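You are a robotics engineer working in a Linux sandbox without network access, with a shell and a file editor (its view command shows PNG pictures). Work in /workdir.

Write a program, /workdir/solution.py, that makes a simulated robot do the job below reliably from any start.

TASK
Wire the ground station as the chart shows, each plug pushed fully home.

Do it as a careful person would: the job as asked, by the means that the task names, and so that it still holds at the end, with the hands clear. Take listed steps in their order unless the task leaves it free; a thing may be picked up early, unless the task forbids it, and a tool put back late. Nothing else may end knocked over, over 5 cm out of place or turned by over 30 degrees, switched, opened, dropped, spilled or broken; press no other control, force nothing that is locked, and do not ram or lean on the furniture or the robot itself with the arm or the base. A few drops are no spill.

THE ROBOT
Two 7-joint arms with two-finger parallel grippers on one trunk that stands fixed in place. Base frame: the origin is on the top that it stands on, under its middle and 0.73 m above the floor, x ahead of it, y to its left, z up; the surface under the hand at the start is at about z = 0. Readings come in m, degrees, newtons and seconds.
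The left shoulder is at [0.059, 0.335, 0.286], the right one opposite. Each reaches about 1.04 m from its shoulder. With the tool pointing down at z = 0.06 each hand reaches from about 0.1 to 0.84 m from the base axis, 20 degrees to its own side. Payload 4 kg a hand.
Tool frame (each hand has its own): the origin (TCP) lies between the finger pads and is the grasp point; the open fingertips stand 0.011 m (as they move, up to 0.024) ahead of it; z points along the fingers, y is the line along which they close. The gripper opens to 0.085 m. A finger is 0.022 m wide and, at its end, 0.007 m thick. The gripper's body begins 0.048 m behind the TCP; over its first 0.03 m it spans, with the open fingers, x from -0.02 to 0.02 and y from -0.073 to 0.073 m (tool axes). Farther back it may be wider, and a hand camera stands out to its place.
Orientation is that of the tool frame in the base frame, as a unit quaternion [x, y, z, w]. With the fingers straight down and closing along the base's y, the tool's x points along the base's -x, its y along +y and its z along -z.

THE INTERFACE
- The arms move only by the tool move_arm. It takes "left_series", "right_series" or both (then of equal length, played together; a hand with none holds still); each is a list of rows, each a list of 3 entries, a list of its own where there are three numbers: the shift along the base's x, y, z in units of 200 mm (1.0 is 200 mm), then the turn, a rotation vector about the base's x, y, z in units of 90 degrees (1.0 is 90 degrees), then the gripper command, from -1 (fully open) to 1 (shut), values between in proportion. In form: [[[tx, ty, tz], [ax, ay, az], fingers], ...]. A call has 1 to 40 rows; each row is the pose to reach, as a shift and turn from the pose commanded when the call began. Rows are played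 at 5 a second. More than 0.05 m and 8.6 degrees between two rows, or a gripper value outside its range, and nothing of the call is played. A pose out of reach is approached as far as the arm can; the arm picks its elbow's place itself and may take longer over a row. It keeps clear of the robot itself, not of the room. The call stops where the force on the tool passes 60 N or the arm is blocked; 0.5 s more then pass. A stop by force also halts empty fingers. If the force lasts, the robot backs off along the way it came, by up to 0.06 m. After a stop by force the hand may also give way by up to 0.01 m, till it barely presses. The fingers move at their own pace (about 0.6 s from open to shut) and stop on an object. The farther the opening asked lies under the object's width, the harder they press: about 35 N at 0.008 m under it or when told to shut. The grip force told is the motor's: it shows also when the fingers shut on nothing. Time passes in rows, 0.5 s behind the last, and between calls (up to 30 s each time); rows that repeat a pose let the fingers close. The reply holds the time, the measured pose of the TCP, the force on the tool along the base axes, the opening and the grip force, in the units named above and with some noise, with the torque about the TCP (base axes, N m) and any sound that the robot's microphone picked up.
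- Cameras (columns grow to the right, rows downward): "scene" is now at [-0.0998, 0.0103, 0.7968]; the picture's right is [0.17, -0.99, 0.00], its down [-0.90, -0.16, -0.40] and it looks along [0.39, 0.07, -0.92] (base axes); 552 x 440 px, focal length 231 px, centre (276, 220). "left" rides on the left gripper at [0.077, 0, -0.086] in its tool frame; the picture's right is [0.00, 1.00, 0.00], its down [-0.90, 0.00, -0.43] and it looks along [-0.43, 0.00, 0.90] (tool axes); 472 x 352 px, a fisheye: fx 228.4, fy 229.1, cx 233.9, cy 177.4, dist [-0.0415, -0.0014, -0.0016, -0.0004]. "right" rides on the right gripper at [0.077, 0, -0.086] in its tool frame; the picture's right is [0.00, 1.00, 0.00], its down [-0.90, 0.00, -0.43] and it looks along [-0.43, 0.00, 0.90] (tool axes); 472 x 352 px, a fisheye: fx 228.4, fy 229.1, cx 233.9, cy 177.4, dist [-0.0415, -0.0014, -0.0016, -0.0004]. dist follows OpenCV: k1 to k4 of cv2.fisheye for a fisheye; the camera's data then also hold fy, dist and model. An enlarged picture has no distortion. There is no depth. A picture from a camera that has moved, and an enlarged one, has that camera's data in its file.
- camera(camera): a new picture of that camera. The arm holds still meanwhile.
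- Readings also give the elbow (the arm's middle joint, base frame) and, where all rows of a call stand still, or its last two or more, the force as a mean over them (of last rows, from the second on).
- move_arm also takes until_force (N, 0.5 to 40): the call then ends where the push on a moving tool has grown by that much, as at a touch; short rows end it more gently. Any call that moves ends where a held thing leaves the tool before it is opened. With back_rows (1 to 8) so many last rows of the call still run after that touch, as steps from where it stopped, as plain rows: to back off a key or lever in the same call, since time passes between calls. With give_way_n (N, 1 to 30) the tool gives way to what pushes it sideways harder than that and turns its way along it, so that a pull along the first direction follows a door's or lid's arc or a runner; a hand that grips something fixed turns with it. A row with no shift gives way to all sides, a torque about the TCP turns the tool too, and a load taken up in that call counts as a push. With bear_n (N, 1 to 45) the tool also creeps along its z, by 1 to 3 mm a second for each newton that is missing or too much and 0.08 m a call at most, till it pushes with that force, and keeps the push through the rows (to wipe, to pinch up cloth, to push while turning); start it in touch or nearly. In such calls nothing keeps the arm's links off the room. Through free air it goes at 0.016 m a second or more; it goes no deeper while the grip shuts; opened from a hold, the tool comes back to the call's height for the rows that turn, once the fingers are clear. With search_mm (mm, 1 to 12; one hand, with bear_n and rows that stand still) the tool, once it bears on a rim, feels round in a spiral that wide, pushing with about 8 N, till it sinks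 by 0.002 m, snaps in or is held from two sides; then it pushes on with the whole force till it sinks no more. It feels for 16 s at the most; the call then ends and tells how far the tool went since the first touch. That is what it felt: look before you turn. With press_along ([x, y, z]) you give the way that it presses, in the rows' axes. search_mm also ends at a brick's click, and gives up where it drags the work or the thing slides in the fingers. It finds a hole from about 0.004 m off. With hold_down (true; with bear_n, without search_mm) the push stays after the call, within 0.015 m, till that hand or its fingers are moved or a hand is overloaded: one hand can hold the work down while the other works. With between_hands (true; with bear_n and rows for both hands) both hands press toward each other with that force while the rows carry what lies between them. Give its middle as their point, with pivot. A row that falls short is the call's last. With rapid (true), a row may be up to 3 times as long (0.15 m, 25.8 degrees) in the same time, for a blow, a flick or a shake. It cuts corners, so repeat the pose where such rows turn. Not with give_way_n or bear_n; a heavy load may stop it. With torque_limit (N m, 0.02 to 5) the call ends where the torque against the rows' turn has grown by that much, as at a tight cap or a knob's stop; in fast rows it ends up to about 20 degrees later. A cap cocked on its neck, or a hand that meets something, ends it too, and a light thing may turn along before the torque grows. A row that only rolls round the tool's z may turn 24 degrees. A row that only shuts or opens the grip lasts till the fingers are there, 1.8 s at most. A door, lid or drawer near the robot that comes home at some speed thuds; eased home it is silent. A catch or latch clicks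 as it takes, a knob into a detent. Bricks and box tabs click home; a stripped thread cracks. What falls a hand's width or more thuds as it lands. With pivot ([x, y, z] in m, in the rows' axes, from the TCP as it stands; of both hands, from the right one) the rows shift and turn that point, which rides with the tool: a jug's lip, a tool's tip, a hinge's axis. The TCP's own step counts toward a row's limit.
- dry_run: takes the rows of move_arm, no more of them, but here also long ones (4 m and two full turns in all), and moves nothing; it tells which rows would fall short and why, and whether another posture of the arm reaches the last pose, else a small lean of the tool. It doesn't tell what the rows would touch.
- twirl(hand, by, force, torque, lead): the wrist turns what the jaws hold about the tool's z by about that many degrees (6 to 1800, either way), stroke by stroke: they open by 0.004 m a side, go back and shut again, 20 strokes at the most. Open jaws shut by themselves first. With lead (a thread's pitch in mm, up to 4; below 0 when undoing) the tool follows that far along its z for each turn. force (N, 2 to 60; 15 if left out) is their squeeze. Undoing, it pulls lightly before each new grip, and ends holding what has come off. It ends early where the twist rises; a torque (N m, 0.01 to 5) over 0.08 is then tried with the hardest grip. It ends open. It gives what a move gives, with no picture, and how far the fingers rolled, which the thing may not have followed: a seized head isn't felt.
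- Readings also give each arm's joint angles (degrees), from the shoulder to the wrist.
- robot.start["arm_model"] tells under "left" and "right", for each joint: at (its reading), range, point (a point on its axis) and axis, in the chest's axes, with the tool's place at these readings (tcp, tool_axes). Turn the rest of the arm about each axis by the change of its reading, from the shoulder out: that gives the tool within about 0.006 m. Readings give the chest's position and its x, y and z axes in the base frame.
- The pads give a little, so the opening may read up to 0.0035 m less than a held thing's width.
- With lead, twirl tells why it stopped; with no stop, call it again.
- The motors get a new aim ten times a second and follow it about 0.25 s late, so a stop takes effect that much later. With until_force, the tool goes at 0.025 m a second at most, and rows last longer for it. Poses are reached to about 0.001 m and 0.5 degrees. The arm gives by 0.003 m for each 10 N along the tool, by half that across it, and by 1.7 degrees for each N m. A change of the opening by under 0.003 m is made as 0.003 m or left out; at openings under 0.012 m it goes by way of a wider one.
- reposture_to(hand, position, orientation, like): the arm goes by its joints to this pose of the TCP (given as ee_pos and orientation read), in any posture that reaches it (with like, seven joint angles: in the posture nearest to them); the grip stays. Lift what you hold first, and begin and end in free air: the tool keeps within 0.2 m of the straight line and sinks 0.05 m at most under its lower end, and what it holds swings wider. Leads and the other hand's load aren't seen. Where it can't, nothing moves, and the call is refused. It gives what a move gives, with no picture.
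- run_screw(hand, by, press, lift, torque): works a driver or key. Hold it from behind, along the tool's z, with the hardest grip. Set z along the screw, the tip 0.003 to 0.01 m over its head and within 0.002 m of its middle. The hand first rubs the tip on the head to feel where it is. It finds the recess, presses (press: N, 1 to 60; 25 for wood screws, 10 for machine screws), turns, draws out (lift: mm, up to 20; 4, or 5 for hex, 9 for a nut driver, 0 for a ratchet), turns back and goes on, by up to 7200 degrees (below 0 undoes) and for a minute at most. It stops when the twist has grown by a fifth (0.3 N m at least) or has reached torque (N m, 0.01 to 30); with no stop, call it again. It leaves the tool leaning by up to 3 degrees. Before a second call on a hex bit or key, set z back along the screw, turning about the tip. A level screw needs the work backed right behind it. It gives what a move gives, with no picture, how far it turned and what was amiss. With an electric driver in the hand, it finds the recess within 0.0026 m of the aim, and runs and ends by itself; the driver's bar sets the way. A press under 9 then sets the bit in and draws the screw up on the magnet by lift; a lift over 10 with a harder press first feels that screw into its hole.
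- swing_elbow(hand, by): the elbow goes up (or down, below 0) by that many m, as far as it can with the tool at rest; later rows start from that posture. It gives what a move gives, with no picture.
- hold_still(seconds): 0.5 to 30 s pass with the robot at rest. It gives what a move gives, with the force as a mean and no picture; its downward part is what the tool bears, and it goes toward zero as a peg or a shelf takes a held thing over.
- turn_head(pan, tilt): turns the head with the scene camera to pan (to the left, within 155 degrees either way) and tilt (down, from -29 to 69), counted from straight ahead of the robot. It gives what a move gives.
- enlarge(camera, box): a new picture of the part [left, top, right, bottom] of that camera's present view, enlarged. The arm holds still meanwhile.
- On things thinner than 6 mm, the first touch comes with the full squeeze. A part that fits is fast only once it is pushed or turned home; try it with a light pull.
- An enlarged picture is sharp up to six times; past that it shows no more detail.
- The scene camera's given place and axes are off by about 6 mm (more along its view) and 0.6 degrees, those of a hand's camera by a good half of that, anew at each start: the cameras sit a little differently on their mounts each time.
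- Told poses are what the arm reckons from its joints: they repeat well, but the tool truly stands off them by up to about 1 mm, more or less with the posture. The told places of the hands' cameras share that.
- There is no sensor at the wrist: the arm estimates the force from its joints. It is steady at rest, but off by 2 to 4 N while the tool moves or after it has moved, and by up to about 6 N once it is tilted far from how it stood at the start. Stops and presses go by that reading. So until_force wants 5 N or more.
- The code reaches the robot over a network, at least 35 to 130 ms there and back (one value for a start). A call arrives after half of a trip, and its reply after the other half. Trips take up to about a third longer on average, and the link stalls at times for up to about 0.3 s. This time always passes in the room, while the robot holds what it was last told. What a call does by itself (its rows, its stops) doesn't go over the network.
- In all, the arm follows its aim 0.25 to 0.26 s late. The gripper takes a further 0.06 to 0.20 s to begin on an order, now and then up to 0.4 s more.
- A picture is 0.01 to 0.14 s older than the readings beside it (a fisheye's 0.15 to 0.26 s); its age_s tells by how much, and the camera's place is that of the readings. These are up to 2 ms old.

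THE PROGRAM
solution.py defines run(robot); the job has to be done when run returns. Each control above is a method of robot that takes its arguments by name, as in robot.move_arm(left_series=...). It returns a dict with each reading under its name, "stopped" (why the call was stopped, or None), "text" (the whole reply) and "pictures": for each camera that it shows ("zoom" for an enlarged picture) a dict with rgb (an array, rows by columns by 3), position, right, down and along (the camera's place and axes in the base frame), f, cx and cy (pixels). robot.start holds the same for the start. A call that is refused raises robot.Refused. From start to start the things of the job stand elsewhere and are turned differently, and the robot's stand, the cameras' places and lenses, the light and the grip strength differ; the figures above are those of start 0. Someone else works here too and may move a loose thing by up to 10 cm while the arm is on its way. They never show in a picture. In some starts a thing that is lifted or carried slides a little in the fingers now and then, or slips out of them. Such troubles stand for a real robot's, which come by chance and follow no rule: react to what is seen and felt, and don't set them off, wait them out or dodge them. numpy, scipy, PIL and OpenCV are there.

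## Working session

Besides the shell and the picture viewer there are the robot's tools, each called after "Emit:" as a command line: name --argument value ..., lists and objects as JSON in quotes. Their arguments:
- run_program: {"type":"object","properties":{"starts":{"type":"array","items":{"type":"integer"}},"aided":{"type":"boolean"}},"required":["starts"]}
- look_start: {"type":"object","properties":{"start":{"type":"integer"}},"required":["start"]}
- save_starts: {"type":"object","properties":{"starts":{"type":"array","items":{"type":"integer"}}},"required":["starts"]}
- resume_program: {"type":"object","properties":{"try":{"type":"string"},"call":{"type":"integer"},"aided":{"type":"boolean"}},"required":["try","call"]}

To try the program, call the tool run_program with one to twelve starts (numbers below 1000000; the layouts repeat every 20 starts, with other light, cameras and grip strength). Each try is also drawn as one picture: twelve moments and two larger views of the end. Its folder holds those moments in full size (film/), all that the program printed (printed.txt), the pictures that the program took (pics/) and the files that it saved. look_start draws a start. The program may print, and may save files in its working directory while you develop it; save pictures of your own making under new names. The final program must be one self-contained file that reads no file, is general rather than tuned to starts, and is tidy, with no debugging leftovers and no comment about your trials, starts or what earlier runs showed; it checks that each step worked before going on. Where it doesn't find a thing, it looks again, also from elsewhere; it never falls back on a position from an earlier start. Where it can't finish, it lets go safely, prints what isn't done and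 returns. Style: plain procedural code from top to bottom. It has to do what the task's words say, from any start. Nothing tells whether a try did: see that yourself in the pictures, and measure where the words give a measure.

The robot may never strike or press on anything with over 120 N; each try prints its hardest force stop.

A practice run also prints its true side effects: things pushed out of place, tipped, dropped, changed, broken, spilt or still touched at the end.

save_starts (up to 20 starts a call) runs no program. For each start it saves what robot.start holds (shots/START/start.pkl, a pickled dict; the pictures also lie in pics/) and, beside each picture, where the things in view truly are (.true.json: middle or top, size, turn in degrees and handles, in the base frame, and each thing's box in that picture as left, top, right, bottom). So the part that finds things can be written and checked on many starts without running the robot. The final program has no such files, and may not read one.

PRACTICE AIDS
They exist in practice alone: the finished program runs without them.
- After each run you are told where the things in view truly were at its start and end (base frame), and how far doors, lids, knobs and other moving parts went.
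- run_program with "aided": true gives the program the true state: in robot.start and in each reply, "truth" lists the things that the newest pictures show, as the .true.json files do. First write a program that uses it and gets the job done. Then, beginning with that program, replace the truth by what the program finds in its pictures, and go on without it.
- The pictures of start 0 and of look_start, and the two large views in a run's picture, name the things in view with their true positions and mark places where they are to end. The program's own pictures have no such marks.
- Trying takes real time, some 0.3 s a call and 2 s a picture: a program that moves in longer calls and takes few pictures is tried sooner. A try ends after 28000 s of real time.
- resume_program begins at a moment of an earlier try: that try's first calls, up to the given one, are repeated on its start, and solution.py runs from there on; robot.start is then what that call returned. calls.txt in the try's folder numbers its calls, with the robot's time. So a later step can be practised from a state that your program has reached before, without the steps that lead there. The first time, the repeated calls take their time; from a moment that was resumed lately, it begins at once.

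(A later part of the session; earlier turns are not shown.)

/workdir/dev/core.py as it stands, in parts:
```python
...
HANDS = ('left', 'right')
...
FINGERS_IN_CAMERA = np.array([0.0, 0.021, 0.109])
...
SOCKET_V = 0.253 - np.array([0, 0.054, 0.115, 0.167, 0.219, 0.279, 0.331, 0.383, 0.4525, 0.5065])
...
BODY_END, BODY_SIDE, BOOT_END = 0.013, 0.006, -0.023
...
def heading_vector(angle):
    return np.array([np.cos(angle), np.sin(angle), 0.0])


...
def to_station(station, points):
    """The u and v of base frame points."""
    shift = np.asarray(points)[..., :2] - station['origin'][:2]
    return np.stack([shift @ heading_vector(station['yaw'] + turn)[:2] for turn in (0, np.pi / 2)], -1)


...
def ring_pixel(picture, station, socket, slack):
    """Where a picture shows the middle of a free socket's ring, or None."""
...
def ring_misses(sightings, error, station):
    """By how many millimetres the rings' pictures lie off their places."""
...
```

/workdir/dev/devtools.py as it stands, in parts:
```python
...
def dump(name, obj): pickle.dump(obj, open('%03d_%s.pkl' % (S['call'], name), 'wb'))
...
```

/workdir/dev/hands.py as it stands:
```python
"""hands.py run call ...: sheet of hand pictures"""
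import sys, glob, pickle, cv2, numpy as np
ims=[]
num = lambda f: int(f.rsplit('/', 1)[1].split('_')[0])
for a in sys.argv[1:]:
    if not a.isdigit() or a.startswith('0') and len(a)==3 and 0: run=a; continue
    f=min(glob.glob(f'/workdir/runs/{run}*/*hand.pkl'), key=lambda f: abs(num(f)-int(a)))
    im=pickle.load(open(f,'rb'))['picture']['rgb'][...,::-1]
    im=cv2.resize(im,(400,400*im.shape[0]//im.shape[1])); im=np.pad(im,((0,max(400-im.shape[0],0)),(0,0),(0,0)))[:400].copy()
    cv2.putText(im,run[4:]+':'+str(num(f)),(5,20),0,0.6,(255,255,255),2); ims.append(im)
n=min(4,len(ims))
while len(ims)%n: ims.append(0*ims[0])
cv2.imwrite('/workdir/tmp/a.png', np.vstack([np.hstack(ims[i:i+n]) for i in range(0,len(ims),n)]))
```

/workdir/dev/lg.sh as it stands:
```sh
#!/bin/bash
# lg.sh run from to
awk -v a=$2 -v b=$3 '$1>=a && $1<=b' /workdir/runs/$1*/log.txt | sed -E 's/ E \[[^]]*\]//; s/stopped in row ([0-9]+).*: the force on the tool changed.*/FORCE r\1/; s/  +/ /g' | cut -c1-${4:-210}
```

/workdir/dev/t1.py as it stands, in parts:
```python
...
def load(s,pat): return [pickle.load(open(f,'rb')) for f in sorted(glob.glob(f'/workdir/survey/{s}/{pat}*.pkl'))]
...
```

```bash
cd /workdir && cat dev/hooks.py; grep -n "settle\|correct_hand" runs/018_*/log.txt | cut -c1-220
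```

```text
import sys; sys.path.insert(0, '/workdir/dev')
import devtools
devtools.install(globals())
runs/018_start105/log.txt:13:  15   26.6 correct_hand_camera [left]
runs/018_start105/log.txt:25:  37   52.2   settle [0, 0, 6, 6, 9, 9] [-0.54  0.    0.45] [-0.1  0.1 -0.2 -0.1 -0.1  0.1 -0.3 -0.1  0.3 -0.2  0.5  0.2]
runs/018_start105/log.txt:28:  38   53.2 correct_hand_camera [right]
runs/018_start105/log.txt:39:  59   72.6   settle [9, 9, 6, 6, 5, 5] [ 0.41 -0.2   0.1 ] [ 0.5  0.2  0.3 -0.1 -0.  -0.2 -0.   0.  -0.5  0.  -0.2  0.1]
runs/018_start120/log.txt:10:  13   12.1 correct_hand_camera [left]
runs/018_start120/log.txt:21:  34   36.2   settle [0, 0, 6, 6, 9, 9] [ 0.19 -0.48  0.57] [ 0.   0.3 -0.1 -0.  -0.3 -0.  -0.  -0.8  0.2 -0.3  0.2  0.8]
runs/018_start120/log.txt:24:  35   37.1 correct_hand_camera [right]
runs/018_start120/log.txt:35:  56   60.9   settle [9, 9, 6, 6, 1, 1] [-0.04  0.12 -0.31] [ 0.3  0.2  0.2  0.1  0.4  0.3 -0.3 -0.8 -0.8 -0.5  0.1  0.7]
runs/018_start121/log.txt:10:  13   12.6 correct_hand_camera [left]
runs/018_start121/log.txt:21:  34   36.7   settle [0, 0, 3, 3, 8, 8] [-0.12 -0.15  0.54] [-0.4  0.3 -0.  -0.3 -0.3  0.3 -0.1 -0.2  0.6 -0.5  0.2  0.4]
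runs/018_start121/log.txt:24:  35   37.7 correct_hand_camera [right]
runs/018_start121/log.txt:35:  56   61.8   settle [9, 9, 6, 6, 1, 1] [-0.05  0.31 -0.36] [ 1.   0.2  0.5  0.1 -0.5 -0.2 -0.2 -0.3 -0.4  0.  -0.3  0.1]
runs/018_start123/log.txt:13:  15   22.9 correct_hand_camera [left]
runs/018_start123/log.txt:27:  41   49.4   settle [0, 0, 6, 6, 9, 8, 8] [-0.52 -0.16  0.18] [-0.1  0.   0.  -0.1 -0.3  0.3 -0.2 -0.2 -0.  -0.1  0.4 -0.1  0.2  0.2]
runs/018_start123/log.txt:30:  42   50.3 correct_hand_camera [right]
runs/018_start123/log.txt:41:  63   68.8   settle [9, 9, 7, 7, 4, 4] [ 0.41 -0.43  0.35] [ 0.3  0.2  0.1 -0.3 -0.2 -0.1 -0.1  0.2 -0.1 -0.2  0.1  0.2]
runs/018_start126/log.txt:13:  17   24.1 correct_hand_camera [left]
runs/018_start126/log.txt:27:  43   50.0   settle [0, 0, 6, 6, 9, 8, 8] [ 0.1   0.38 -0.29] [-0.5  0.3 -0.3 -0.2 -0.7 -0.2 -0.2 -0.1  0.7  0.1  0.5 -0.1  0.4  0.2]
runs/018_start126/log.txt:30:  44   51.0 correct_hand_camera [right]
runs/018_start126/log.txt:41:  65   68.7   settle [9, 9, 7, 7, 4, 4] [ 0.42  0.   -0.05] [ 0.3  0.4  0.2 -0.2  0.1  0.1 -0.3 -0.5 -0.4 -0.6  0.2  0.7]
runs/018_start127/log.txt:10:  13   11.8 correct_hand_camera [left]
runs/018_start127/log.txt:21:  34   34.9   settle [0, 0, 3, 3, 8, 8] [ 0.05 -0.07 -0.08] [-0.3 -0.  -0.4 -0.2  0.1  0.2  0.   0.   0.2 -0.2  0.4  0.1]
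runs/018_start127/log.txt:24:  35   35.8 correct_hand_camera [right]
runs/018_start127/log.txt:35:  56   59.0   settle [9, 9, 6, 6, 1, 1] [ 0.73  0.2  -0.06] [ 0.1 -0.1  0.1  0.2 -0.5  0.3 -0.2 -0.5  0.4 -0.3  0.1  0.3]
runs/018_start128/log.txt:11:  14   14.3 correct_hand_camera [left]
runs/018_start128/log.txt:22:  35   38.7   settle [0, 0, 6, 6, 9, 9] [-0.4   0.12 -0.31] [-0.2  0.1 -0.2 -0.2 -0.3  0.1 -0.4  0.3  0.5 -0.1  0.6 -0.2]
runs/018_start128/log.txt:25:  36   39.7 correct_hand_camera [right]
runs/018_start128/log.txt:36:  57   63.6   settle [9, 9, 6, 6, 1, 1] [ 0.05  0.09 -0.03] [ 0.6  0.   0.2  0.  -0.3  0.2 -0.  -0.3 -0.4 -0.3 -0.2  0.3]
runs/018_start131/log.txt:13:  15   27.2 correct_hand_camera [left]
runs/018_start131/log.txt:25:  37   52.9   settle [0, 0, 6, 6, 9, 9] [0.47 0.08 0.22] [-0.5 -0.1 -0.3  0.2 -0.1  0.1 -0.4 -0.1  0.6 -0.1  0.7  0.1]
runs/018_start131/log.txt:28:  38   53.9 correct_hand_camera [right]
runs/018_start131/log.txt:39:  59   72.7   settle [9, 9, 6, 6, 5, 5] [ 0.16  0.2  -0.11] [ 0.2 -0.2  0.4  0.2 -0.   0.2 -0.1 -0.3 -0.1 -0.  -0.4  0.1]
runs/018_start132/log.txt:10:  13   11.9 correct_hand_camera [left]
runs/018_start132/log.txt:21:  34   35.3   settle [0, 0, 6, 6, 9, 9] [ 0.71 -0.26 -0.45] [ 0.   0.7 -0.  -0.6 -0.2 -0.3  0.1  0.1  0.1 -0.3  0.   0.5]
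runs/018_start132/log.txt:24:  35   36.3 correct_hand_camera [right]
runs/018_start132/log.txt:35:  56   59.2   settle [9, 9, 6, 6, 1, 1] [ 0.29  0.24 -0.32] [ 0.6  0.2  0.5 -0.3 -0.4  0.1 -0.4  0.  -0.2 -0.3 -0.1  0.3]
runs/018_start135/log.txt:13:  15   24.0 correct_hand_camera [left]
runs/018_start135/log.txt:25:  37   47.6   settle [0, 0, 6, 6, 9, 9] [ 0.16  0.18 -0.13] [-0.2 -0.   0.1 -0.   0.2  0.  -0.2  0.   0.  -0.   0.   0. ]
runs/018_start135/log.txt:28:  38   48.5 correct_hand_camera [right]
runs/018_start135/log.txt:39:  59   66.3   settle [9, 9, 6, 6, 5, 5] [ 0.23 -0.19  0.17] [ 0.4  0.1  0.3 -0.1 -0.2 -0.1  0.   0.3 -0.2  0.  -0.3 -0.2]
runs/018_start139/log.txt:10:  13   12.0 correct_hand_camera [left]
runs/018_start139/log.txt:21:  34   35.0   settle [0, 0, 3, 3, 8, 8] [0.32 0.06 0.16] [-0.2  0.2 -0.4  0.  -0.1  0.1 -0.1 -0.4  0.4 -0.3  0.5  0.5]
runs/018_start139/log.txt:24:  35   35.9 correct_hand_camera [right]
runs/018_start139/log.txt:35:  56   59.1   settle [9, 9, 6, 6, 1, 1] [ 0.17  0.49 -0.08] [ 0.5  0.5  0.5 -0.1 -0.3 -0.2 -0.2 -0.4 -0.1 -0.3 -0.4  0.5]
runs/018_start145/log.txt:13:  15   25.3 correct_hand_camera [left]
runs/018_start145/log.txt:25:  37   49.8   settle [0, 0, 6, 6, 9, 9] [ 0.19 -0.11  0.32] [-0.1 -0.2  0.1  0.1  0.1  0.3 -0.   0.  -0.1 -0.2 -0.1 -0.1]
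runs/018_start145/log.txt:28:  38   50.8 correct_hand_camera [right]
runs/018_start145/log.txt:39:  59   69.3   settle [9, 9, 6, 6, 5, 5] [ 0.41 -0.17  0.  ] [ 1.  -0.2  0.3  0.1 -0.2  0.2 -0.2 -0.  -0.9 -0.1  0.  -0.1]
```

```bash
cd /workdir && python dev/hands.py 018_start121 155 166 && grep -n "^ *158 " runs/018_start121/log.txt | cut -c1-700; sed -n 158,160p runs/018_start121/calls.txt | cut -c1-400
```

```text
160: 158  269.7   > l 3  [0.3672, 0.1033, 0.0323] F [0.7, -0.2, -2.6] w 0.0 J [17, 39, -25, 118, 32, 28, 28] E [0.31, 0.26, 0.61]   stopped in row 1 (left hand): the force on the tool passed its limit at 60 N (the readings are from after the  3.4s
158 269.7 s move_arm
159 271.3 s move_arm
160 272.7 s move_arm
```

View /workdir/tmp/a.png

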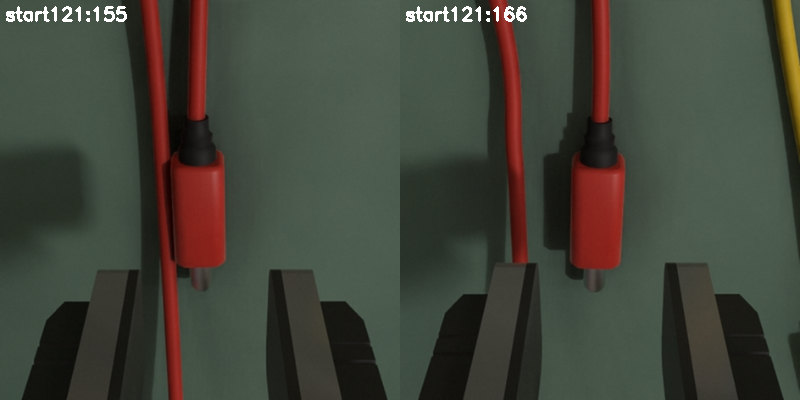

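```bash
cd /workdir && cat dev/devtools.py; dev/lg.sh 018_start139 1 62 200
```

```text
"""Development hooks: logs robot calls and the main functions, keeps pictures."""
import sys, time, pickle, traceback, numpy as np, cv2, os
np.set_printoptions(precision=4, suppress=True, linewidth=200)
S = {'n': 0, 'depth': 0, 'truth': None, 'call': 0, 't': 0, 'pics': []}
def log(*a): print('%4d %6.1f ' % (S['call'], S['t']) + '  ' * S['depth'] + ' '.join(str(x) for x in a), file=S['f'], flush=True)
def brief(x):
    if isinstance(x, dict):
        if 'robot' in x: return 'bot'
        if 'rgb' in x: return 'img'
        return '{' + ' '.join('%s=%s' % (k, brief(v)) for k, v in x.items() if k not in ('path', 'points', 'seen', 'partner', 'view', 'plugs')) + '}'
    if isinstance(x, (list, tuple)): return '[' + ' '.join(brief(v) for v in x[:8]) + ']'
    if isinstance(x, np.ndarray): return str(x).replace('  ', ' ') if x.size < 10 else 'arr'
    if isinstance(x, float): return '%.4g' % x
    return str(x)
def dump(name, obj): pickle.dump(obj, open('%03d_%s.pkl' % (S['call'], name), 'wb'))
class Spy:
    def __init__(s, robot): s._r = robot; s.start = robot.start; s.Refused = robot.Refused; S['truth'] = robot.start.get('truth')
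    def __getattr__(s, name):
        def call(**kw):
            t = time.time(); S['call'] += 1
            try: r = getattr(s._r, name)(**kw); t = time.time() - t
            except s.Refused as e: log('> REFUSED', name, str(e)[:200]); raise
            S['t'] = r.get('time_s', S['t'])
            if r.get('truth') and name in ('enlarge', 'camera'): S['truth'] = r['truth']
            if name in ('move_arm', 'reposture_to', 'swing_elbow'):
                h = kw.get('hand') or ('left' if 'left_series' in kw else 'right')
                o = {k: v for k, v in kw.items() if k in ('until_force', 'bear_n', 'search_mm')}
                went = [v for k, v in r.items() if 'first touch' in k]
                log('>', h[0], len(kw.get(h + '_series', [])), o or '', r[h + '_ee_pos'], 'F', r[h + '_contact_force'], 'w', r[h + '_gripper_width'], 'J', [int(j) for j in r[h + '_joint angles']], 'E', [round(e, 2) for e in r[h + '_elbow']], r.get('heard') or '', went or '', (r['stopped'] or '')[:110], '%.1fs' % t)
            elif name == 'dry_run' and 'short' in r['text']: log('>', 'dry', r['text'][:150])
            return r
        return call
def install(g):
    import importlib, devextra
    def wrap(name):
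        f = g[name]
        def w(*a, **k):
            log(name, brief([x for x in a if not isinstance(x, dict)])); S['depth'] += 1
            try: r = f(*a, **k)
            finally: S['depth'] -= 1
            if r is not None: log('=', brief(r))
            return r
        g[name] = w
    devextra.patch(g, S, log, dump)
    for n in devextra.LOGGED:
        if n in g: wrap(n)
    run = g['run']
    def dev_run(robot):
        S['f'] = open('log.txt', 'w'); t = time.time()
        try: run(Spy(robot))
        except Exception: traceback.print_exc(file=S['f']); traceback.print_exc(limit=-2)
        log('real time %.0f' % (time.time() - t))
    g['run'] = dev_run
 6 1.3 = {origin=[0.4706 0.0015 0. ] yaw=0.009719}
 6 1.3 choose_wrist [left]
 7 5.5 > l 16 [0.3413, 0.5891, 0.22] F [0.8, -1.1, 0.4] w 0.0851 J [-39, 15, 4, 105, -1, 59, 122] 2.1s
 7 5.5 choose_wrist [right]
 8 9.3 > r 16 [0.3411, -0.5895, 0.2197] F [-0.9, 0.4, -0.6] w 0.0851 J [-67, 18, -31, 104, 11, 60, 109] 1.9s
 8 9.3 look_at_chart []
 12 10.4 = [[0 6] [1 2] [3 7] [4 8] [5 9]]
 13 12.0 > l 2 [0.3414, 0.5891, 0.2199] F [0.6, -0.8, 0.3] w 0.0851 J [-39, 15, 4, 105, -1, 59, 122] 0.7s
 13 12.0 correct_hand_camera [left]
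 14 13.7 > l 3 [0.3414, 0.5891, 0.2199] F [0.6, -0.7, 0.4] w 0.012 J [-39, 15, 4, 105, -1, 59, 122] 1.0s
 15 13.7 = True
 15 13.7 measure_station [left]
 17 18.8 > l 16 [0.378, 0.2539, 0.0858] F [0.2, 0.3, 1.8] w 0.0851 J [-5, 26, -24, 125, 20, 31, 145] 2.4s
 20 20.5 > l 5 [0.4368, 0.2606, 0.0646] F [1.0, -1.2, 2.1] w 0.0851 J [-4, 34, -20, 116, 21, 33, 147] 1.0s
 23 23.0 > l 9 [0.3833, 0.0933, 0.086] F [1.1, 0.0, 1.2] w 0.0851 J [20, 32, -22, 112, 19, 38, 125] 1.3s
 26 24.7 > l 5 [0.4381, 0.0933, 0.0644] F [1.1, -0.8, -0.1] w 0.0851 J [17, 39, -21, 104, 21, 40, 128] 0.9s
 29 27.8 > l 12 [0.3849, -0.192, 0.0856] F [1.5, -0.9, 0.5] w 0.0851 J [49, 54, -19, 64, 17, 64, 110] 1.8s
 32 29.5 > l 5 [0.4381, -0.192, 0.0639] F [1.1, -2.5, 0.9] w 0.0851 J [46, 60, -19, 55, 18, 66, 115] 0.9s
 34 35.0 > l 24 [0.3413, 0.5891, 0.2194] F [1.6, -1.3, 0.1] w 0.0212 J [-30, 15, 15, 106, -5, 58, 126] 3.0s
 34 35.0 settle [0, 0, 3, 3, 8, 8] [0.32 0.06 0.16] [-0.2 0.2 -0.4 0. -0.1 0.1 -0.1 -0.4 0.4 -0.3 0.5 0.5]
 34 35.0 = {origin=[0.4717 0.0077 0. ] yaw=0.001292}
 35 35.9 > r 2 [0.3412, -0.5893, 0.2202] F [-1.0, -0.2, 0.3] w 0.0851 J [-67, 18, -31, 104, 11, 59, 109] 0.9s
 35 35.9 correct_hand_camera [right]
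 36 37.7 > r 3 [0.3412, -0.5893, 0.22] F [-1.0, -0.1, 0.3] w 0.012 J [-67, 18, -31, 104, 11, 59, 109] 1.0s
 37 37.7 = True
 37 37.7 measure_station [right]
 39 42.7 > r 16 [0.3823, -0.2464, 0.0864] F [-1.4, -2.2, 1.5] w 0.0851 J [-20, 34, -48, 123, 42, 40, 122] 2.4s
 42 44.4 > r 5 [0.4367, -0.243, 0.0642] F [-1.0, 1.0, 1.1] w 0.0851 J [-18, 41, -45, 115, 45, 41, 124] 1.0s
 45 46.9 > r 9 [0.3818, -0.0679, 0.086] F [0.1, 1.0, 1.0] w 0.0851 J [8, 41, -45, 109, 40, 47, 103] 1.5s
 48 48.6 > r 5 [0.4377, -0.0674, 0.0644] F [-0.1, 0.5, 2.4] w 0.0851 J [7, 47, -44, 100, 42, 50, 109] 0.9s
 51 51.7 > r 12 [0.3817, 0.2106, 0.0854] F [-0.4, -1.9, 0.8] w 0.0851 J [42, 61, -41, 59, 37, 71, 100] 2.2s
 54 53.4 > r 5 [0.437, 0.209, 0.0637] F [-0.8, -0.3, 0.0] w 0.0851 J [41, 66, -40, 50, 38, 73, 107] 1.0s
 56 59.1 > r 25 [0.3413, -0.5896, 0.2198] F [0.4, 1.4, 0.0] w 0.0212 J [-58, 17, -19, 104, 6, 59, 114] 3.4s
 56 59.1 settle [9, 9, 6, 6, 1, 1] [ 0.17 0.49 -0.08] [ 0.5 0.5 0.5 -0.1 -0.3 -0.2 -0.2 -0.4 -0.1 -0.3 -0.4 0.5]
 56 59.1 = {origin=[0.4715 0.0114 0. ] yaw=0.001788}
 58 60.2 correct_head_camera []
 60 60.2 = True
 62 60.2 LOOK R (-26,106,81;0.81) (-95,-324,-90;0.79) | R (-55,-216,-88;0.77) (-69,222,91;0.80) | R (-250,186,93;0.82) (-225,-253,-86;0.81) | Y (-190,-171,-96;0.79) (-145,266,83;0.76) | Y (-32,-126,-8
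```

Emit:
save_starts --starts '[105,120,121,123,126,127,128,131,132,135,139,145]'

```text
shots/105: start.pkl, pics/000_scene.true.json, pics/000_right.true.json, pics/000_left.true.json
shots/120: start.pkl, pics/000_scene.true.json, pics/000_right.true.json, pics/000_left.true.json
shots/121: start.pkl, pics/000_scene.true.json, pics/000_right.true.json, pics/000_left.true.json
shots/123: start.pkl, pics/000_scene.true.json, pics/000_right.true.json, pics/000_left.true.json
shots/126: start.pkl, pics/000_scene.true.json, pics/000_right.true.json, pics/000_left.true.json
shots/127: start.pkl, pics/000_scene.true.json, pics/000_right.true.json, pics/000_left.true.json
shots/128: start.pkl, pics/000_scene.true.json, pics/000_right.true.json, pics/000_left.true.json
shots/131: start.pkl, pics/000_scene.true.json, pics/000_right.true.json, pics/000_left.true.json
shots/132: start.pkl, pics/000_scene.true.json, pics/000_right.true.json, pics/000_left.true.json
shots/135: start.pkl, pics/000_scene.true.json, pics/000_right.true.json, pics/000_left.true.json
shots/139: start.pkl, pics/000_scene.true.json, pics/000_right.true.json, pics/000_left.true.json
shots/145: start.pkl, pics/000_scene.true.json, pics/000_right.true.json, pics/000_left.true.json
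```

```bash
cd /workdir && cat dev/devextra.py; python - <<'E'
import json
t=json.load(open('shots/139/pics/000_scene.true.json'))
for x in (t if isinstance(t,list) else t.get('things',t))[:30]: print(str(x)[:230])
E
```

```text
import numpy as np, cv2, time
LOGGED = 'locate_station correct_head_camera choose_wrist look_at_chart measure_station correct_hand_camera take shift plug_in push_home lay_aside plugs_from_above visit_seat take_posture'.split()
def patch(g, S, log, dump):
    def truth_plugs():
        out = []
        for t in S['truth'] or []:
            if 'plug' in t['name']: out.append((t['name'][0], np.array(t['centre']), t.get('tilt')))
        return out
    def near(p):
        T = truth_plugs()
        return min(T, key=lambda t: np.linalg.norm(t[1] - p)) if T else None
    def tag(bot, p):
        uv = g['to_station'](bot['station'], p['centre'])
        return ('S%d(%.1f,%.2f)' % (p['socket'], -1000 * (uv[0] + 0.013), p['score']) if p['socket'] is not None else
                '(%d,%d,%d;%.2f)' % (*(uv * 1000), np.degrees(g['wrap'](p['heading'] - bot['station']['yaw'])), p['score']))
    look = g['look_at_leads']
    def look_at_leads(bot, *a):
        t = time.time(); look(bot, *a); v = bot['view']
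        im = np.clip(v['rgb'] * 110 / np.median(v['rgb'][..., 1]), 0, 255).astype(np.uint8)[..., ::-1].copy()
        px = lambda q: np.round(g['view_place'](v, q)[..., ::-1]).astype(np.int32)
        for k, lead in enumerate(bot['leads']):
            c = [(255, 255, 255), (255, 255, 0), (255, 0, 255), (0, 0, 0), (255, 120, 0), (0, 255, 0), (0, 255, 0)][k % 7]
            for q in px(np.vstack([p['path'] for p in lead])): cv2.circle(im, tuple(q), 1, c, -1)
            for p in lead: cv2.arrowedLine(im, tuple(px(p['centre'])), tuple(px(p['centre'] + 0.03 * g['heading_vector'](p['heading']))), c)
        cv2.putText(im, str(S['call']), (5, 25), 0, 0.8, (255, 255, 255), 2)
        cv2.imwrite('%03d_look.png' % S['call'], im)
        dump('look', {'pictures': S['last'], 'station': bot['station'], 'stations': bot['stations'], 'truth': S['truth'], 'leads': bot['leads'], 'flipped': bot['flipped'], 'home': set(bot['home'])})
        log('LOOK', ' | '.join('RY'[l[0]['colour']] + ' ' + ' '.join(tag(bot, p) for p in l) for l in bot['leads']), '%.0fs' % (time.time() - t))
    g['look_at_leads'] = look_at_leads
    hp = g['head_pictures']
    def head_pictures(*a): S['last'] = hp(*a); return S['last']
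    g['head_pictures'] = head_pictures
    ns = g['next_step']
    def next_step(bot):
        t = time.time(); s = ns(bot)
        if s:
            G = s['grasp']
            log('STEP', 'RY'[s['plug']['colour']], tag(bot, s['plug']), G['hand'], 'tips %.1f open %.0f lean %.0f run %s' % (G['tips'] * 1000, G['opening'] * 1000, np.degrees(np.linalg.norm(G['lean'])), G['part'] + '%d' % round(G['along'] * 1000)),
                'to', s['socket'] if s['socket'] is not None else (g['to_station'](bot['station'], s['target'][:3]) * 1000).round(), 'cost %.2f %.1fs' % (s['cost'], time.time() - t))
        else: log('STEP none')
        return s
    g['next_step'] = next_step
    hpic = g['hand_picture']
    def hand_picture(bot, hand, point, radius):
        p = hpic(bot, hand, point, radius); now = g['present_pose'](bot, hand); t = near(point)
        dump('hand', {'picture': p, 'pose': now, 'point': point, 'radius': radius, 'truth': t, 'w': bot['readings'][hand + '_gripper_width'], 'station': bot['stations'].get(hand)})
        if t and np.linalg.norm(t[1] - point) < 0.03: log('true', t[1], t[2], 'in tool', (g['turn_of'](now).inv().apply(t[1] - now[:3]) * 1000).round(1))
        return p
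    g['hand_picture'] = hand_picture
    sh = g['sight_hold']
    def sight_hold(bot, hand, colour, hold):
        r = sh(bot, hand, colour, hold)
        log('HOLD', 'prior', (hold['centre'] * 1000).round(1), r and ((r['centre'] * 1000).round(1), 'pitch %.1f slide %.1f' % (np.degrees(r['pitch']), r['slide'] * 1000)))
        return r
    g['sight_hold'] = sight_hold
    sp = g['sight_plug']
    def sight_plug(bot, hand, plug):
        r = sp(bot, hand, plug); st = bot['stations'][hand]
        log('SIGHT', hand[0], 'S%s' % plug['socket'] if plug['socket'] is not None else '', r and 'd %s turn %.0f score %.2f' % (((g['to_station'](st, r['centre']) - g['to_station'](st, plug['centre'])) * 1000).round(1), np.degrees(g['wrap'](r['heading'] - plug['heading'])), r['score']))
        return r
    g['sight_plug'] = sight_plug
    ss = g['settle_station']
    def settle_station(sightings, station):
        e, st = ss(sightings, station)
        log('settle', [int(s[1]) for s in sightings], np.degrees(e[3:]).round(2), g['ring_misses'](sightings, e, st).round(1))
        return e, st
    g['settle_station'] = settle_station
    fs = g['fit_station']
    def fit_station(points, sockets):
        r = fs(points, sockets)
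        if len(points) < 5: log('rings', list(map(int, sockets)), ((g['to_station'](r, np.array(points)) - np.c_[0 * np.array(sockets), g['SOCKET_V'][sockets]]) * 1000).round(1).tolist())
        return r
    g['fit_station'] = fit_station
{'name': 'power lead', 'centre': [0.234, -0.024, 0.003], 'corners': [[0.223, 0.176, 0.006], [0.245, -0.224, 0.006], [0.245, -0.224, 0.006], [0.223, 0.176, 0.006]], 'top_z': 0.006, 'box': [221, 265, 315, 285]}
{'name': 'power plug', 'centre': [0.222, 0.197, 0.006], 'size': [0.012, 0.012, 0.045], 'yaw': -66.0, 'tilt': 90, 'foot_top_z': [0.0, 0.012], 'box': [210, 283, 221, 288]}
{'name': 'power plug', 'centre': [0.247, -0.245, 0.006], 'size': [0.012, 0.012, 0.045], 'yaw': -48.0, 'tilt': 90, 'foot_top_z': [0.0, 0.012]}
{'name': 'video lead', 'centre': [0.305, 0.057, 0.003], 'corners': [[0.284, -0.142, 0.006], [0.284, -0.142, 0.006], [0.325, 0.256, 0.006], [0.325, 0.256, 0.006]], 'top_z': 0.006, 'box': [204, 259, 295, 264]}
{'name': 'video plug', 'centre': [0.328, 0.279, 0.006], 'size': [0.012, 0.012, 0.049], 'yaw': -90.0, 'tilt': 90, 'foot_top_z': [0.0, 0.012]}
{'name': 'video plug', 'centre': [0.282, -0.166, 0.006], 'size': [0.012, 0.012, 0.049], 'yaw': -84.0, 'tilt': 90, 'foot_top_z': [0.0, 0.012]}
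{'name': 'power lead', 'centre': [0.407, -0.099, 0.003], 'corners': [[0.378, -0.294, 0.006], [0.378, -0.294, 0.006], [0.444, 0.096, 0.006], [0.444, 0.096, 0.006]], 'top_z': 0.006, 'box': [239, 234, 323, 241]}
{'name': 'power plug', 'centre': [0.447, 0.117, 0.006], 'size': [0.012, 0.012, 0.045], 'yaw': -90.0, 'tilt': 90, 'foot_top_z': [0.0, 0.012]}
{'name': 'power plug', 'centre': [0.377, -0.316, 0.006], 'size': [0.012, 0.012, 0.045], 'yaw': -96.0, 'tilt': 90, 'foot_top_z': [0.0, 0.012]}
{'name': 'video lead', 'centre': [0.428, 0.101, 0.003], 'corners': [[0.432, 0.301, 0.006], [0.436, -0.098, 0.007], [0.436, -0.098, 0.007], [0.432, 0.301, 0.006]], 'top_z': 0.007, 'box': [195, 231, 279, 244]}
{'name': 'video plug', 'centre': [0.432, 0.324, 0.006], 'size': [0.012, 0.012, 0.049], 'yaw': 75.0, 'tilt': 90, 'foot_top_z': [0.0, 0.012]}
{'name': 'video plug', 'centre': [0.441, -0.121, 0.006], 'size': [0.012, 0.012, 0.049], 'yaw': -79.0, 'tilt': 89, 'foot_top_z': [0.0, 0.013]}
{'name': 'power lead', 'centre': [0.407, 0.012, 0.004], 'corners': [[0.404, 0.212, 0.006], [0.417, -0.187, 0.006], [0.417, -0.187, 0.006], [0.404, 0.212, 0.006]], 'top_z': 0.006, 'box': [213, 232, 298, 247]}
{'name': 'power plug', 'centre': [0.404, 0.233, 0.006], 'size': [0.012, 0.012, 0.045], 'yaw': -73.0, 'tilt': 90, 'foot_top_z': [0.0, 0.012]}
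{'name': 'power plug', 'centre': [0.418, -0.208, 0.006], 'size': [0.012, 0.012, 0.045], 'yaw': -73.0, 'tilt': 90, 'foot_top_z': [0.0, 0.012]}
{'name': 'wiring chart', 'centre': [0.643, 0.022, 0.133], 'size': [0.42, 0.183, 0.265], 'yaw': -87.0, 'tilt': 0, 'foot_top_z': [0.0, 0.265], 'box': [199, 148, 292, 216]}
```

```bash
cd /workdir && cat > tmp/j1.py <<'E'
import sys, pickle, glob, re; sys.path.insert(0,'/workdir/dev')
from core import *
data={}
for d in sorted(glob.glob('runs/018_*')):
    S=pickle.load(open(sorted(glob.glob(d+'/*look.pkl'))[0],'rb'))['stations']
    lines=open(d+'/log.txt').read().split('\n')
    sight={}; snaps={h:[] for h in HANDS}
    for i,l in enumerate(lines):
        m=re.search(r'measure_station \[(\w+)',l)
        if m:
            h=m.group(1); j=i
            while 'settle' not in lines[j]: j+=1
            c0,c1=int(l.split()[0]),int(lines[j].split()[0]); sight[h]=[]
            for f in sorted(glob.glob(d+'/*_hand.pkl')):
                c=int(f.split('/')[-1][:3])
                if c0<c<=c1:
                    P=pickle.load(open(f,'rb')); k=int(np.abs(SOCKET_V-to_station(S[h],P['point'])[1]).argmin())
                    px=ring_pixel(P['picture'],S[h],k,0.012)
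                    if px is not None: sight[h].append((dict(P['picture'],rgb=None),k,px))
        m=re.search(r'push_home \[(\w+) (\d) (\w+)',l)
        if m and m.group(3)=='False' and 'snap' in lines[i+1]:
            h,k=m.group(1),int(m.group(2))
            pos=lambda l: np.array(eval(re.search(r'(\[[-0-9., e]+\]) F',l).group(1)))
            H=[x for x in lines[i-4:i] if 'HOLD' in x]
            if not H: continue
            mm=re.search(r"array\(\[(.*?)\]\), 'pitch (\S+)",H[-1]); c=np.array(eval('['+mm.group(1)+']'))/1000
            if abs(float(mm.group(2)))>0.1: continue
            p=pos(lines[i+1])+(BODY_END-c[0])*heading_vector(S[h]['yaw'])
            snaps[h].append((k,p))
    data[d[-3:]]=dict(S=S,sight=sight,snaps=snaps)
pickle.dump(data,open('tmp/joint.pkl','wb'))
E
python tmp/j1.py && cat > tmp/j2.py <<'E'
import sys, pickle; sys.path.insert(0,'/workdir/dev')
from core import *
np.set_printoptions(precision=1, suppress=True, linewidth=200)
D=pickle.load(open('tmp/joint.pkl','rb'))
def res(S,snaps,h): return np.array([to_station(S[h],p)-[0,SOCKET_V[k]] for k,p in snaps[h]]).reshape(-1,2)*1000
def joint(sight,station,rot=0.012,kin=0.0005,tr=1e-6):
    def parts(x):
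        out={}
        for i,h in enumerate(HANDS):
            y=x[3+9*i:12+9*i]
            e=np.r_[FINGERS_IN_CAMERA-Rotation.from_rotvec(y[:3]).apply(FINGERS_IN_CAMERA)+y[5:8],y[:3]]
            out[h]=(e,{'origin':station['origin']+[x[0]+y[3],x[1]+y[4],0],'yaw':station['yaw']+x[2]+y[8]})
        return out
    sp=np.r_[[rot]*3,[kin]*2,np.ones(3)*tr,kin/0.4]
    f=lambda x: np.concatenate([ring_misses(sight[h],*parts(x)[h])/0.3 for h in HANDS]+[x[3:]/np.r_[sp,sp]])
    return parts(least_squares(f,np.zeros(21),x_scale=np.r_[[0.01]*3,sp,sp]).x)
def report(name,get,verbose=False):
    R=[]
    for s,d in D.items():
        S=get(d); r={h:res(S,d['snaps'],h) for h in HANDS}
        if verbose: print(s,{h:(r[h].mean(0),np.abs(r[h]-r[h].mean(0)).max(0)) for h in HANDS if len(r[h])})
        R+=[r[h] for h in HANDS]
    R=np.vstack(R); print(name,'mean',R.mean(0),'std',R.std(0).round(2).tolist(),'max',np.abs(R-[R[:,0].mean(),0]).max(0))
report('now',lambda d:d['S'],True)
for kw in [dict(),dict(kin=0.0002),dict(kin=0.0002,tr=0.0005),dict(kin=0.0002,tr=0.001),dict(kin=0.0005,tr=0.001),dict(kin=1e-6,tr=0.001),dict(kin=1e-6,tr=0.001,rot=0.006),dict(kin=0.0002,tr=0.002,rot=0.006)]:
    report(str(kw),lambda d:{h:v[1] for h,v in joint(d['sight'],d['S']['left'],**kw).items()})
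def avg(d):
    S=d['S']; m={'origin':(S['left']['origin']+S['right']['origin'])/2,'yaw':(S['left']['yaw']+S['right']['yaw'])/2}
    return {h:m for h in HANDS}
report('avg',avg,True)
E
python tmp/j2.py
```

```text
105 {'left': (array([ 0.1, -0.1]), array([0.3, 0.3])), 'right': (array([0.6, 0.5]), array([0., 0.]))}
120 {'left': (array([0.9, 0.1]), array([0.7, 0.4])), 'right': (array([-0.2, -0.7]), array([0.4, 0.2]))}
121 {'left': (array([0.7, 0.8]), array([0.4, 0.1])), 'right': (array([ 0.1, -1.5]), array([0.4, 0.3]))}
123 {'left': (array([ 0. , -0.2]), array([0.5, 0.1])), 'right': (array([1.2, 0.8]), array([0., 0.]))}
126 {'left': (array([0.1, 0.7]), array([0.9, 0.3])), 'right': (array([1.2, 0.4]), array([0.3, 0.2]))}
127 {'left': (array([0.2, 0.4]), array([0.5, 0.1])), 'right': (array([ 0.8, -0.2]), array([0., 0.]))}
128 {'left': (array([0.2, 0.7]), array([0.4, 0.1])), 'right': (array([-0.2, -1.2]), array([0.4, 0.4]))}
131 {'left': (array([-0.2,  0.2]), array([0.4, 0.5]))}
132 {'left': (array([1.2, 1. ]), array([0.8, 0.2])), 'right': (array([ 0.1, -1.7]), array([0.3, 0. ]))}
135 {'left': (array([ 0.3, -0.3]), array([0.4, 0.2])), 'right': (array([ 0.9, -0.2]), array([0., 0.]))}
139 {'left': (array([0.4, 1.6]), array([0.5, 0.5])), 'right': (array([ 1. , -1.8]), array([0.3, 0.1]))}
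145 {'left': (array([ 0.6, -0.1]), array([0.4, 0.1])), 'right': (array([ 0.9, -0.4]), array([0.6, 0.3]))}
now mean [0.4 0. ] std [0.56, 0.84] max [1.7 1.9]
{} mean [0.5 0. ] std [0.47, 0.64] max [1.2 1.6]
{'kin': 0.0002} mean [ 0.5 -0. ] std [0.74, 0.46] max [2.1 1.2]
{'kin': 0.0002, 'tr': 0.0005} mean [ 0.7 -0. ] std [0.93, 0.44] max [2.8 1.2]
{'kin': 0.0002, 'tr': 0.001} mean [ 0.8 -0. ] std [1.01, 0.46] max [3.1 1.3]
{'kin': 0.0005, 'tr': 0.001} mean [ 0.8 -0. ] std [0.89, 0.44] max [2.6 1.2]
{'kin': 1e-06, 'tr': 0.001} mean [ 0.8 -0. ] std [1.05, 0.46] max [3.2 1.3]
{'kin': 1e-06, 'tr': 0.001, 'rot': 0.006} mean [ 0.9 -0. ] std [1.06, 0.47] max [3.3 1.3]
{'kin': 0.0002, 'tr': 0.002, 'rot': 0.006} mean [ 1.4 -0. ] std [1.23, 0.48] max [3.5 1.4]
105 {'left': (array([0.9, 0.4]), array([0.3, 0.3])), 'right': (array([-0.2, -0.1]), array([0., 0.]))}
120 {'left': (array([-0.7, -0.5]), array([0.8, 0.4])), 'right': (array([ 2.6, -0.1]), array([0.1, 0.2]))}
121 {'left': (array([-0.9, -0.3]), array([0.3, 0.1])), 'right': (array([ 1.4, -0.4]), array([0.5, 0.3]))}
123 {'left': (array([0.8, 0.6]), array([0.5, 0.1])), 'right': (array([ 0.5, -0. ]), array([0., 0.]))}
126 {'left': (array([1.5, 1. ]), array([0.8, 0.3])), 'right': (array([0.3, 0.1]), array([0.2, 0.2]))}
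127 {'left': (array([2.9, 0. ]), array([0.9, 0.1])), 'right': (array([-1.2,  0.1]), array([0., 0.]))}
128 {'left': (array([-0.3, -0.1]), array([0.5, 0.1])), 'right': (array([ 0.2, -0.4]), array([0.4, 0.4]))}
131 {'left': (array([1.6, 0.2]), array([0.6, 0.5]))}
132 {'left': (array([ 0.3, -0.5]), array([0.5, 0.2])), 'right': (array([ 1.2, -0.3]), array([0.3, 0. ]))}
135 {'left': (array([-0.1, -0.5]), array([1. , 0.2])), 'right': (array([ 2. , -0.1]), array([0., 0.]))}
139 {'left': (array([ 0.5, -0.3]), array([0.5, 0.5])), 'right': (array([0.9, 0. ]), array([0.3, 0.1]))}
145 {'left': (array([ 0.4, -0.6]), array([0.9, 0.1])), 'right': (array([1.9, 0. ]), array([0.3, 0.3]))}
avg mean [ 0.8 -0. ] std [1.04, 0.46] max [3.1 1.3]
```

```bash
cd /workdir && for s in 120 135 128 132 139; do echo == $s; python - $s <<'E'
import sys,re
L=open('/workdir/runs/018_start%s/log.txt'%sys.argv[1]).read().split('\n')
for i,l in enumerate(L):
    if 'push_home' in l and ('snap' not in L[i+1]):
        j=i+1
        while ' > ' in L[j]: j+=1
        for x in L[i-2:j+1]:
            x=re.sub(r' E \[[^]]*\]| J \[[^]]*\]','',x); x=re.sub(r'stopped in row (\d+).*changed.*',r'FORCE r\1',x); print(re.sub(r' +',' ',x)[:200])
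        print()
E
done
```

```text
== 120
 202 387.8 HOLD prior [-5.9 -0. 20.6] (array([-5.1, 0. , 20.4]), 'pitch 2.2 slide 0.8')
 203 389.0 > l 3 [0.4342, 0.1467, 0.0623] F [-2.4, 0.4, -0.4] w 0.012 1.8s
 203 389.0 push_home [left 2 False]
 204 391.4 > l 26 {'until_force': 20} [0.4461, 0.1465, 0.0618] F [-1.5, 0.2, -2.6] w 0.012 FORCE r9
 205 393.6 > l 20 {'until_force': 30} [0.4484, 0.1464, 0.0615] F [1.6, 0.8, -2.1] w 0.012 FORCE r8
 206 396.6 > l 20 {'until_force': 40} [0.456, 0.1465, 0.062] F [1.2, 0.3, -2.0] w 0.012 snap FORCE r12
 206 396.6 = True

 221 434.3 HOLD prior [-5.3 0. 20. ] (array([-5.4, 0. , 19.8]), 'pitch 2.2 slide -0.1')
 222 435.6 > r 3 [0.4368, 0.2085, 0.0627] F [-0.3, -2.6, -3.2] w 0.012 2.1s
 222 435.6 push_home [right 1 False]
 223 438.1 > r 26 {'until_force': 20} [0.4483, 0.2084, 0.0619] F [-1.2, -0.9, -1.6] w 0.012 FORCE r10
 224 440.4 > r 20 {'until_force': 30} [0.4505, 0.2086, 0.0624] F [-1.0, -2.2, -1.4] w 0.012 FORCE r8
 225 443.5 > r 20 {'until_force': 40} [0.4589, 0.2087, 0.0624] F [1.9, -2.2, -3.9] w 0.012 snap FORCE r13
 225 443.5 = True

== 135
 390 629.8 HOLD prior [-6.3 0. 22.7] (array([-5. , 0. , 23.3]), 'pitch -5.9 slide 1.2')
 391 631.0 > l 3 [0.5519, 0.2919, 0.0656] F [1.9, 0.9, -1.1] w 0.012 1.9s
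 391 631.0 push_home [left 2 False]
 392 633.7 > l 26 {'until_force': 20} [0.5612, 0.281, 0.0622] F [0.1, 1.5, -2.0] w 0.012 FORCE r11
 393 635.7 > l 20 {'until_force': 30} [0.5616, 0.2808, 0.0626] F [-0.8, 1.7, 0.5] w 0.012 FORCE r8
 394 639.7 > l 20 {'until_force': 40} [0.5702, 0.2727, 0.0595] F [0.7, -0.7, -0.9] w 0.012 snap FORCE r17
 394 639.7 = True

== 128
 271 514.4 HOLD prior [-5.7 -0. 20.6] (array([-4.5, 0. , 20.6]), 'pitch -0.4 slide 1.2')
 272 515.7 > r 3 [0.4367, 0.1493, 0.0622] F [-1.9, -3.7, 0.5] w 0.0121 3.3s
 272 515.7 push_home [right 2 False]
 273 518.1 > r 26 {'until_force': 20} [0.4421, 0.1501, 0.0622] F [-1.4, -4.7, -1.1] w 0.0121 FORCE r9
 273 518.1 = False

 275 520.1 HOLD prior [-5.7 -0. 20.6] (array([-5. , 0. , 20.6]), 'pitch -0.4 slide 0.7')
 276 521.4 > r 3 [0.4366, 0.1482, 0.0621] F [0.7, -2.2, -1.7] w 0.0121 3.6s
 276 521.4 push_home [right 2 True]
 277 522.9 > r 26 {'until_force': 7} [0.443, 0.1472, 0.0626] F [1.5, -2.6, 0.4] w 0.0121 FORCE r5
 278 525.8 > r 3 {'bear_n': 20, 'search_mm': 5} [0.4502, 0.1476, 0.0643] F [0.1, -2.3, 0.0] w 0.0121 [[0.0071, 0.0, 0.0014]] stopped in row 3 (right hand): it sank and bears again, or is held from two
 279 527.7 > r 20 {'until_force': 25} [0.4504, 0.1477, 0.0645] F [-1.0, -3.2, -0.2] w 0.0121 FORCE r7
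 280 530.1 > r 20 {'until_force': 36} [0.4508, 0.1479, 0.0648] F [-1.0, -2.3, 1.7] w 0.0121 FORCE r9
 280 530.1 = False

== 132
 99 149.6 HOLD prior [-5. 0. 20.1] (array([-4.4, 0. , 20.1]), 'pitch 0.0 slide 0.6')
 100 150.8 > r 3 [0.4371, -0.1886, 0.0617] F [-0.7, 1.5, -0.3] w 0.0121 2.5s
 100 150.8 push_home [right 8 False]
 101 152.7 > r 26 {'until_force': 20} [0.4415, -0.1893, 0.062] F [-0.8, 1.3, -1.7] w 0.0121 FORCE r7
 101 152.7 = False

 103 154.4 HOLD prior [-5. 0. 20.1] (array([-4.5, 0. , 20.1]), 'pitch 0.0 slide 0.5')
 104 155.6 > r 3 [0.4362, -0.1883, 0.0626] F [0.0, 1.5, -0.6] w 0.0121 2.0s
 104 155.6 push_home [right 8 True]
 105 157.1 > r 26 {'until_force': 7} [0.4407, -0.1885, 0.0624] F [-0.9, 0.8, -0.3] w 0.0121 FORCE r4
 106 161.5 > r 3 {'bear_n': 20, 'search_mm': 5} [0.4552, -0.1907, 0.0627] F [-1.0, 0.6, -1.0] w 0.0121 snap [[0.0142, -0.0024, 0.0003]] stopped in row 3 (right hand): it sank and bears again, or is he
 106 161.5 = True

 201 364.0 HOLD prior [-5.3 -0. 23.6] (array([-5.4, -0. , 23.6]), 'pitch 0.0 slide -0.1')
 202 365.2 > r 3 [0.4358, 0.1489, 0.066] F [-0.7, 1.1, -0.8] w 0.0121 2.4s
 202 365.2 push_home [right 2 False]
 203 367.2 > r 26 {'until_force': 20} [0.4399, 0.1492, 0.0665] F [-1.7, -1.2, -1.3] w 0.0121 FORCE r7
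 203 367.2 = False

 205 368.9 HOLD prior [-5.3 -0. 23.6] (array([-5.4, -0. , 23.6]), 'pitch 0.0 slide -0.1')
 206 370.2 > r 3 [0.4358, 0.1489, 0.0653] F [-0.9, 0.8, -2.0] w 0.0121 2.1s
 206 370.2 push_home [right 2 True]
 207 371.7 > r 26 {'until_force': 7} [0.4412, 0.1478, 0.0652] F [-0.1, -0.5, 0.2] w 0.0121 FORCE r5
 208 374.8 > r 3 {'bear_n': 20, 'search_mm': 5} [0.4546, 0.1476, 0.0663] F [-2.3, 0.8, -1.1] w 0.0121 snap [[0.0134, -0.0001, 0.0015]] stopped in row 3 (right hand): it sank and bears again, or is hel
 208 374.8 = True

== 139
 158 271.5 HOLD prior [-5.6 -0. 23. ] (array([-7.3, -0. , 22.8]), 'pitch 1.7 slide -1.7')
 159 272.7 > r 3 [0.4336, -0.1881, 0.065] F [-0.5, 0.5, 0.1] w 0.012 2.5s
 159 272.7 push_home [right 8 False]
 160 274.8 > r 26 {'until_force': 20} [0.4417, -0.1886, 0.0648] F [-2.1, 0.1, -0.1] w 0.012 FORCE r7
 160 274.8 = False

 162 276.6 HOLD prior [-5.6 -0. 23. ] (array([-7.4, -0. , 22.8]), 'pitch 2.2 slide -1.8')
 163 277.8 > r 3 [0.4337, -0.1883, 0.0653] F [-0.7, -0.9, 1.2] w 0.012 3.4s
 163 277.8 push_home [right 8 True]
 164 279.4 > r 26 {'until_force': 7} [0.4414, -0.1883, 0.0652] F [-1.9, 0.0, 0.6] w 0.012 FORCE r5
 165 285.5 > r 3 {'bear_n': 20, 'search_mm': 5} [0.451, -0.1913, 0.0631] F [-1.2, 0.7, 0.5] w 0.012 [[0.0091, -0.0032, -0.0019]] stopped in row 3 (right hand): it sank and bears again, or is held from
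 166 287.3 > r 20 {'until_force': 25} [0.4515, -0.1912, 0.0626] F [-2.4, 1.0, -0.8] w 0.012 FORCE r6
 167 290.1 > r 20 {'until_force': 36} [0.46, -0.1912, 0.0607] F [-1.2, -1.1, -0.1] w 0.012 snap FORCE r11
 167 290.1 = True

 231 429.0 HOLD prior [-6.5 -0. 20.2] (array([-6.1, 0. , 20.2]), 'pitch 0.0 slide 0.4')
 232 430.2 > r 3 [0.4338, 0.1496, 0.0623] F [-0.9, 0.4, 0.2] w 0.012 1.7s
 232 430.2 push_home [right 2 False]
 233 432.3 > r 26 {'until_force': 20} [0.4398, 0.1491, 0.0622] F [-2.3, -2.3, 1.4] w 0.012 FORCE r8
 233 432.3 = False

 235 434.3 HOLD prior [-6.5 -0. 20.2] (array([-6.1, 0. , 20.2]), 'pitch 0.0 slide 0.4')
 236 435.5 > r 3 [0.4335, 0.1491, 0.0625] F [-0.9, -0.8, 1.0] w 0.012 1.7s
 236 435.5 push_home [right 2 True]
 237 437.2 > r 26 {'until_force': 7} [0.44, 0.149, 0.0622] F [-1.1, -2.6, 1.6] w 0.012 FORCE r5
 238 440.4 > r 3 {'bear_n': 20, 'search_mm': 5} [0.4493, 0.1473, 0.0638] F [-3.0, -0.4, 0.1] w 0.012 [[0.0094, -0.0013, 0.0016]] stopped in row 3 (right hand): it sank and bears again, or is held from
 239 442.4 > r 20 {'until_force': 25} [0.4501, 0.1476, 0.0638] F [-2.7, -0.5, -0.7] w 0.012 FORCE r7
 240 445.4 > r 20 {'until_force': 36} [0.4574, 0.1479, 0.0616] F [-0.8, 0.5, -0.4] w 0.012 snap FORCE r12
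 240 445.4 = True
```

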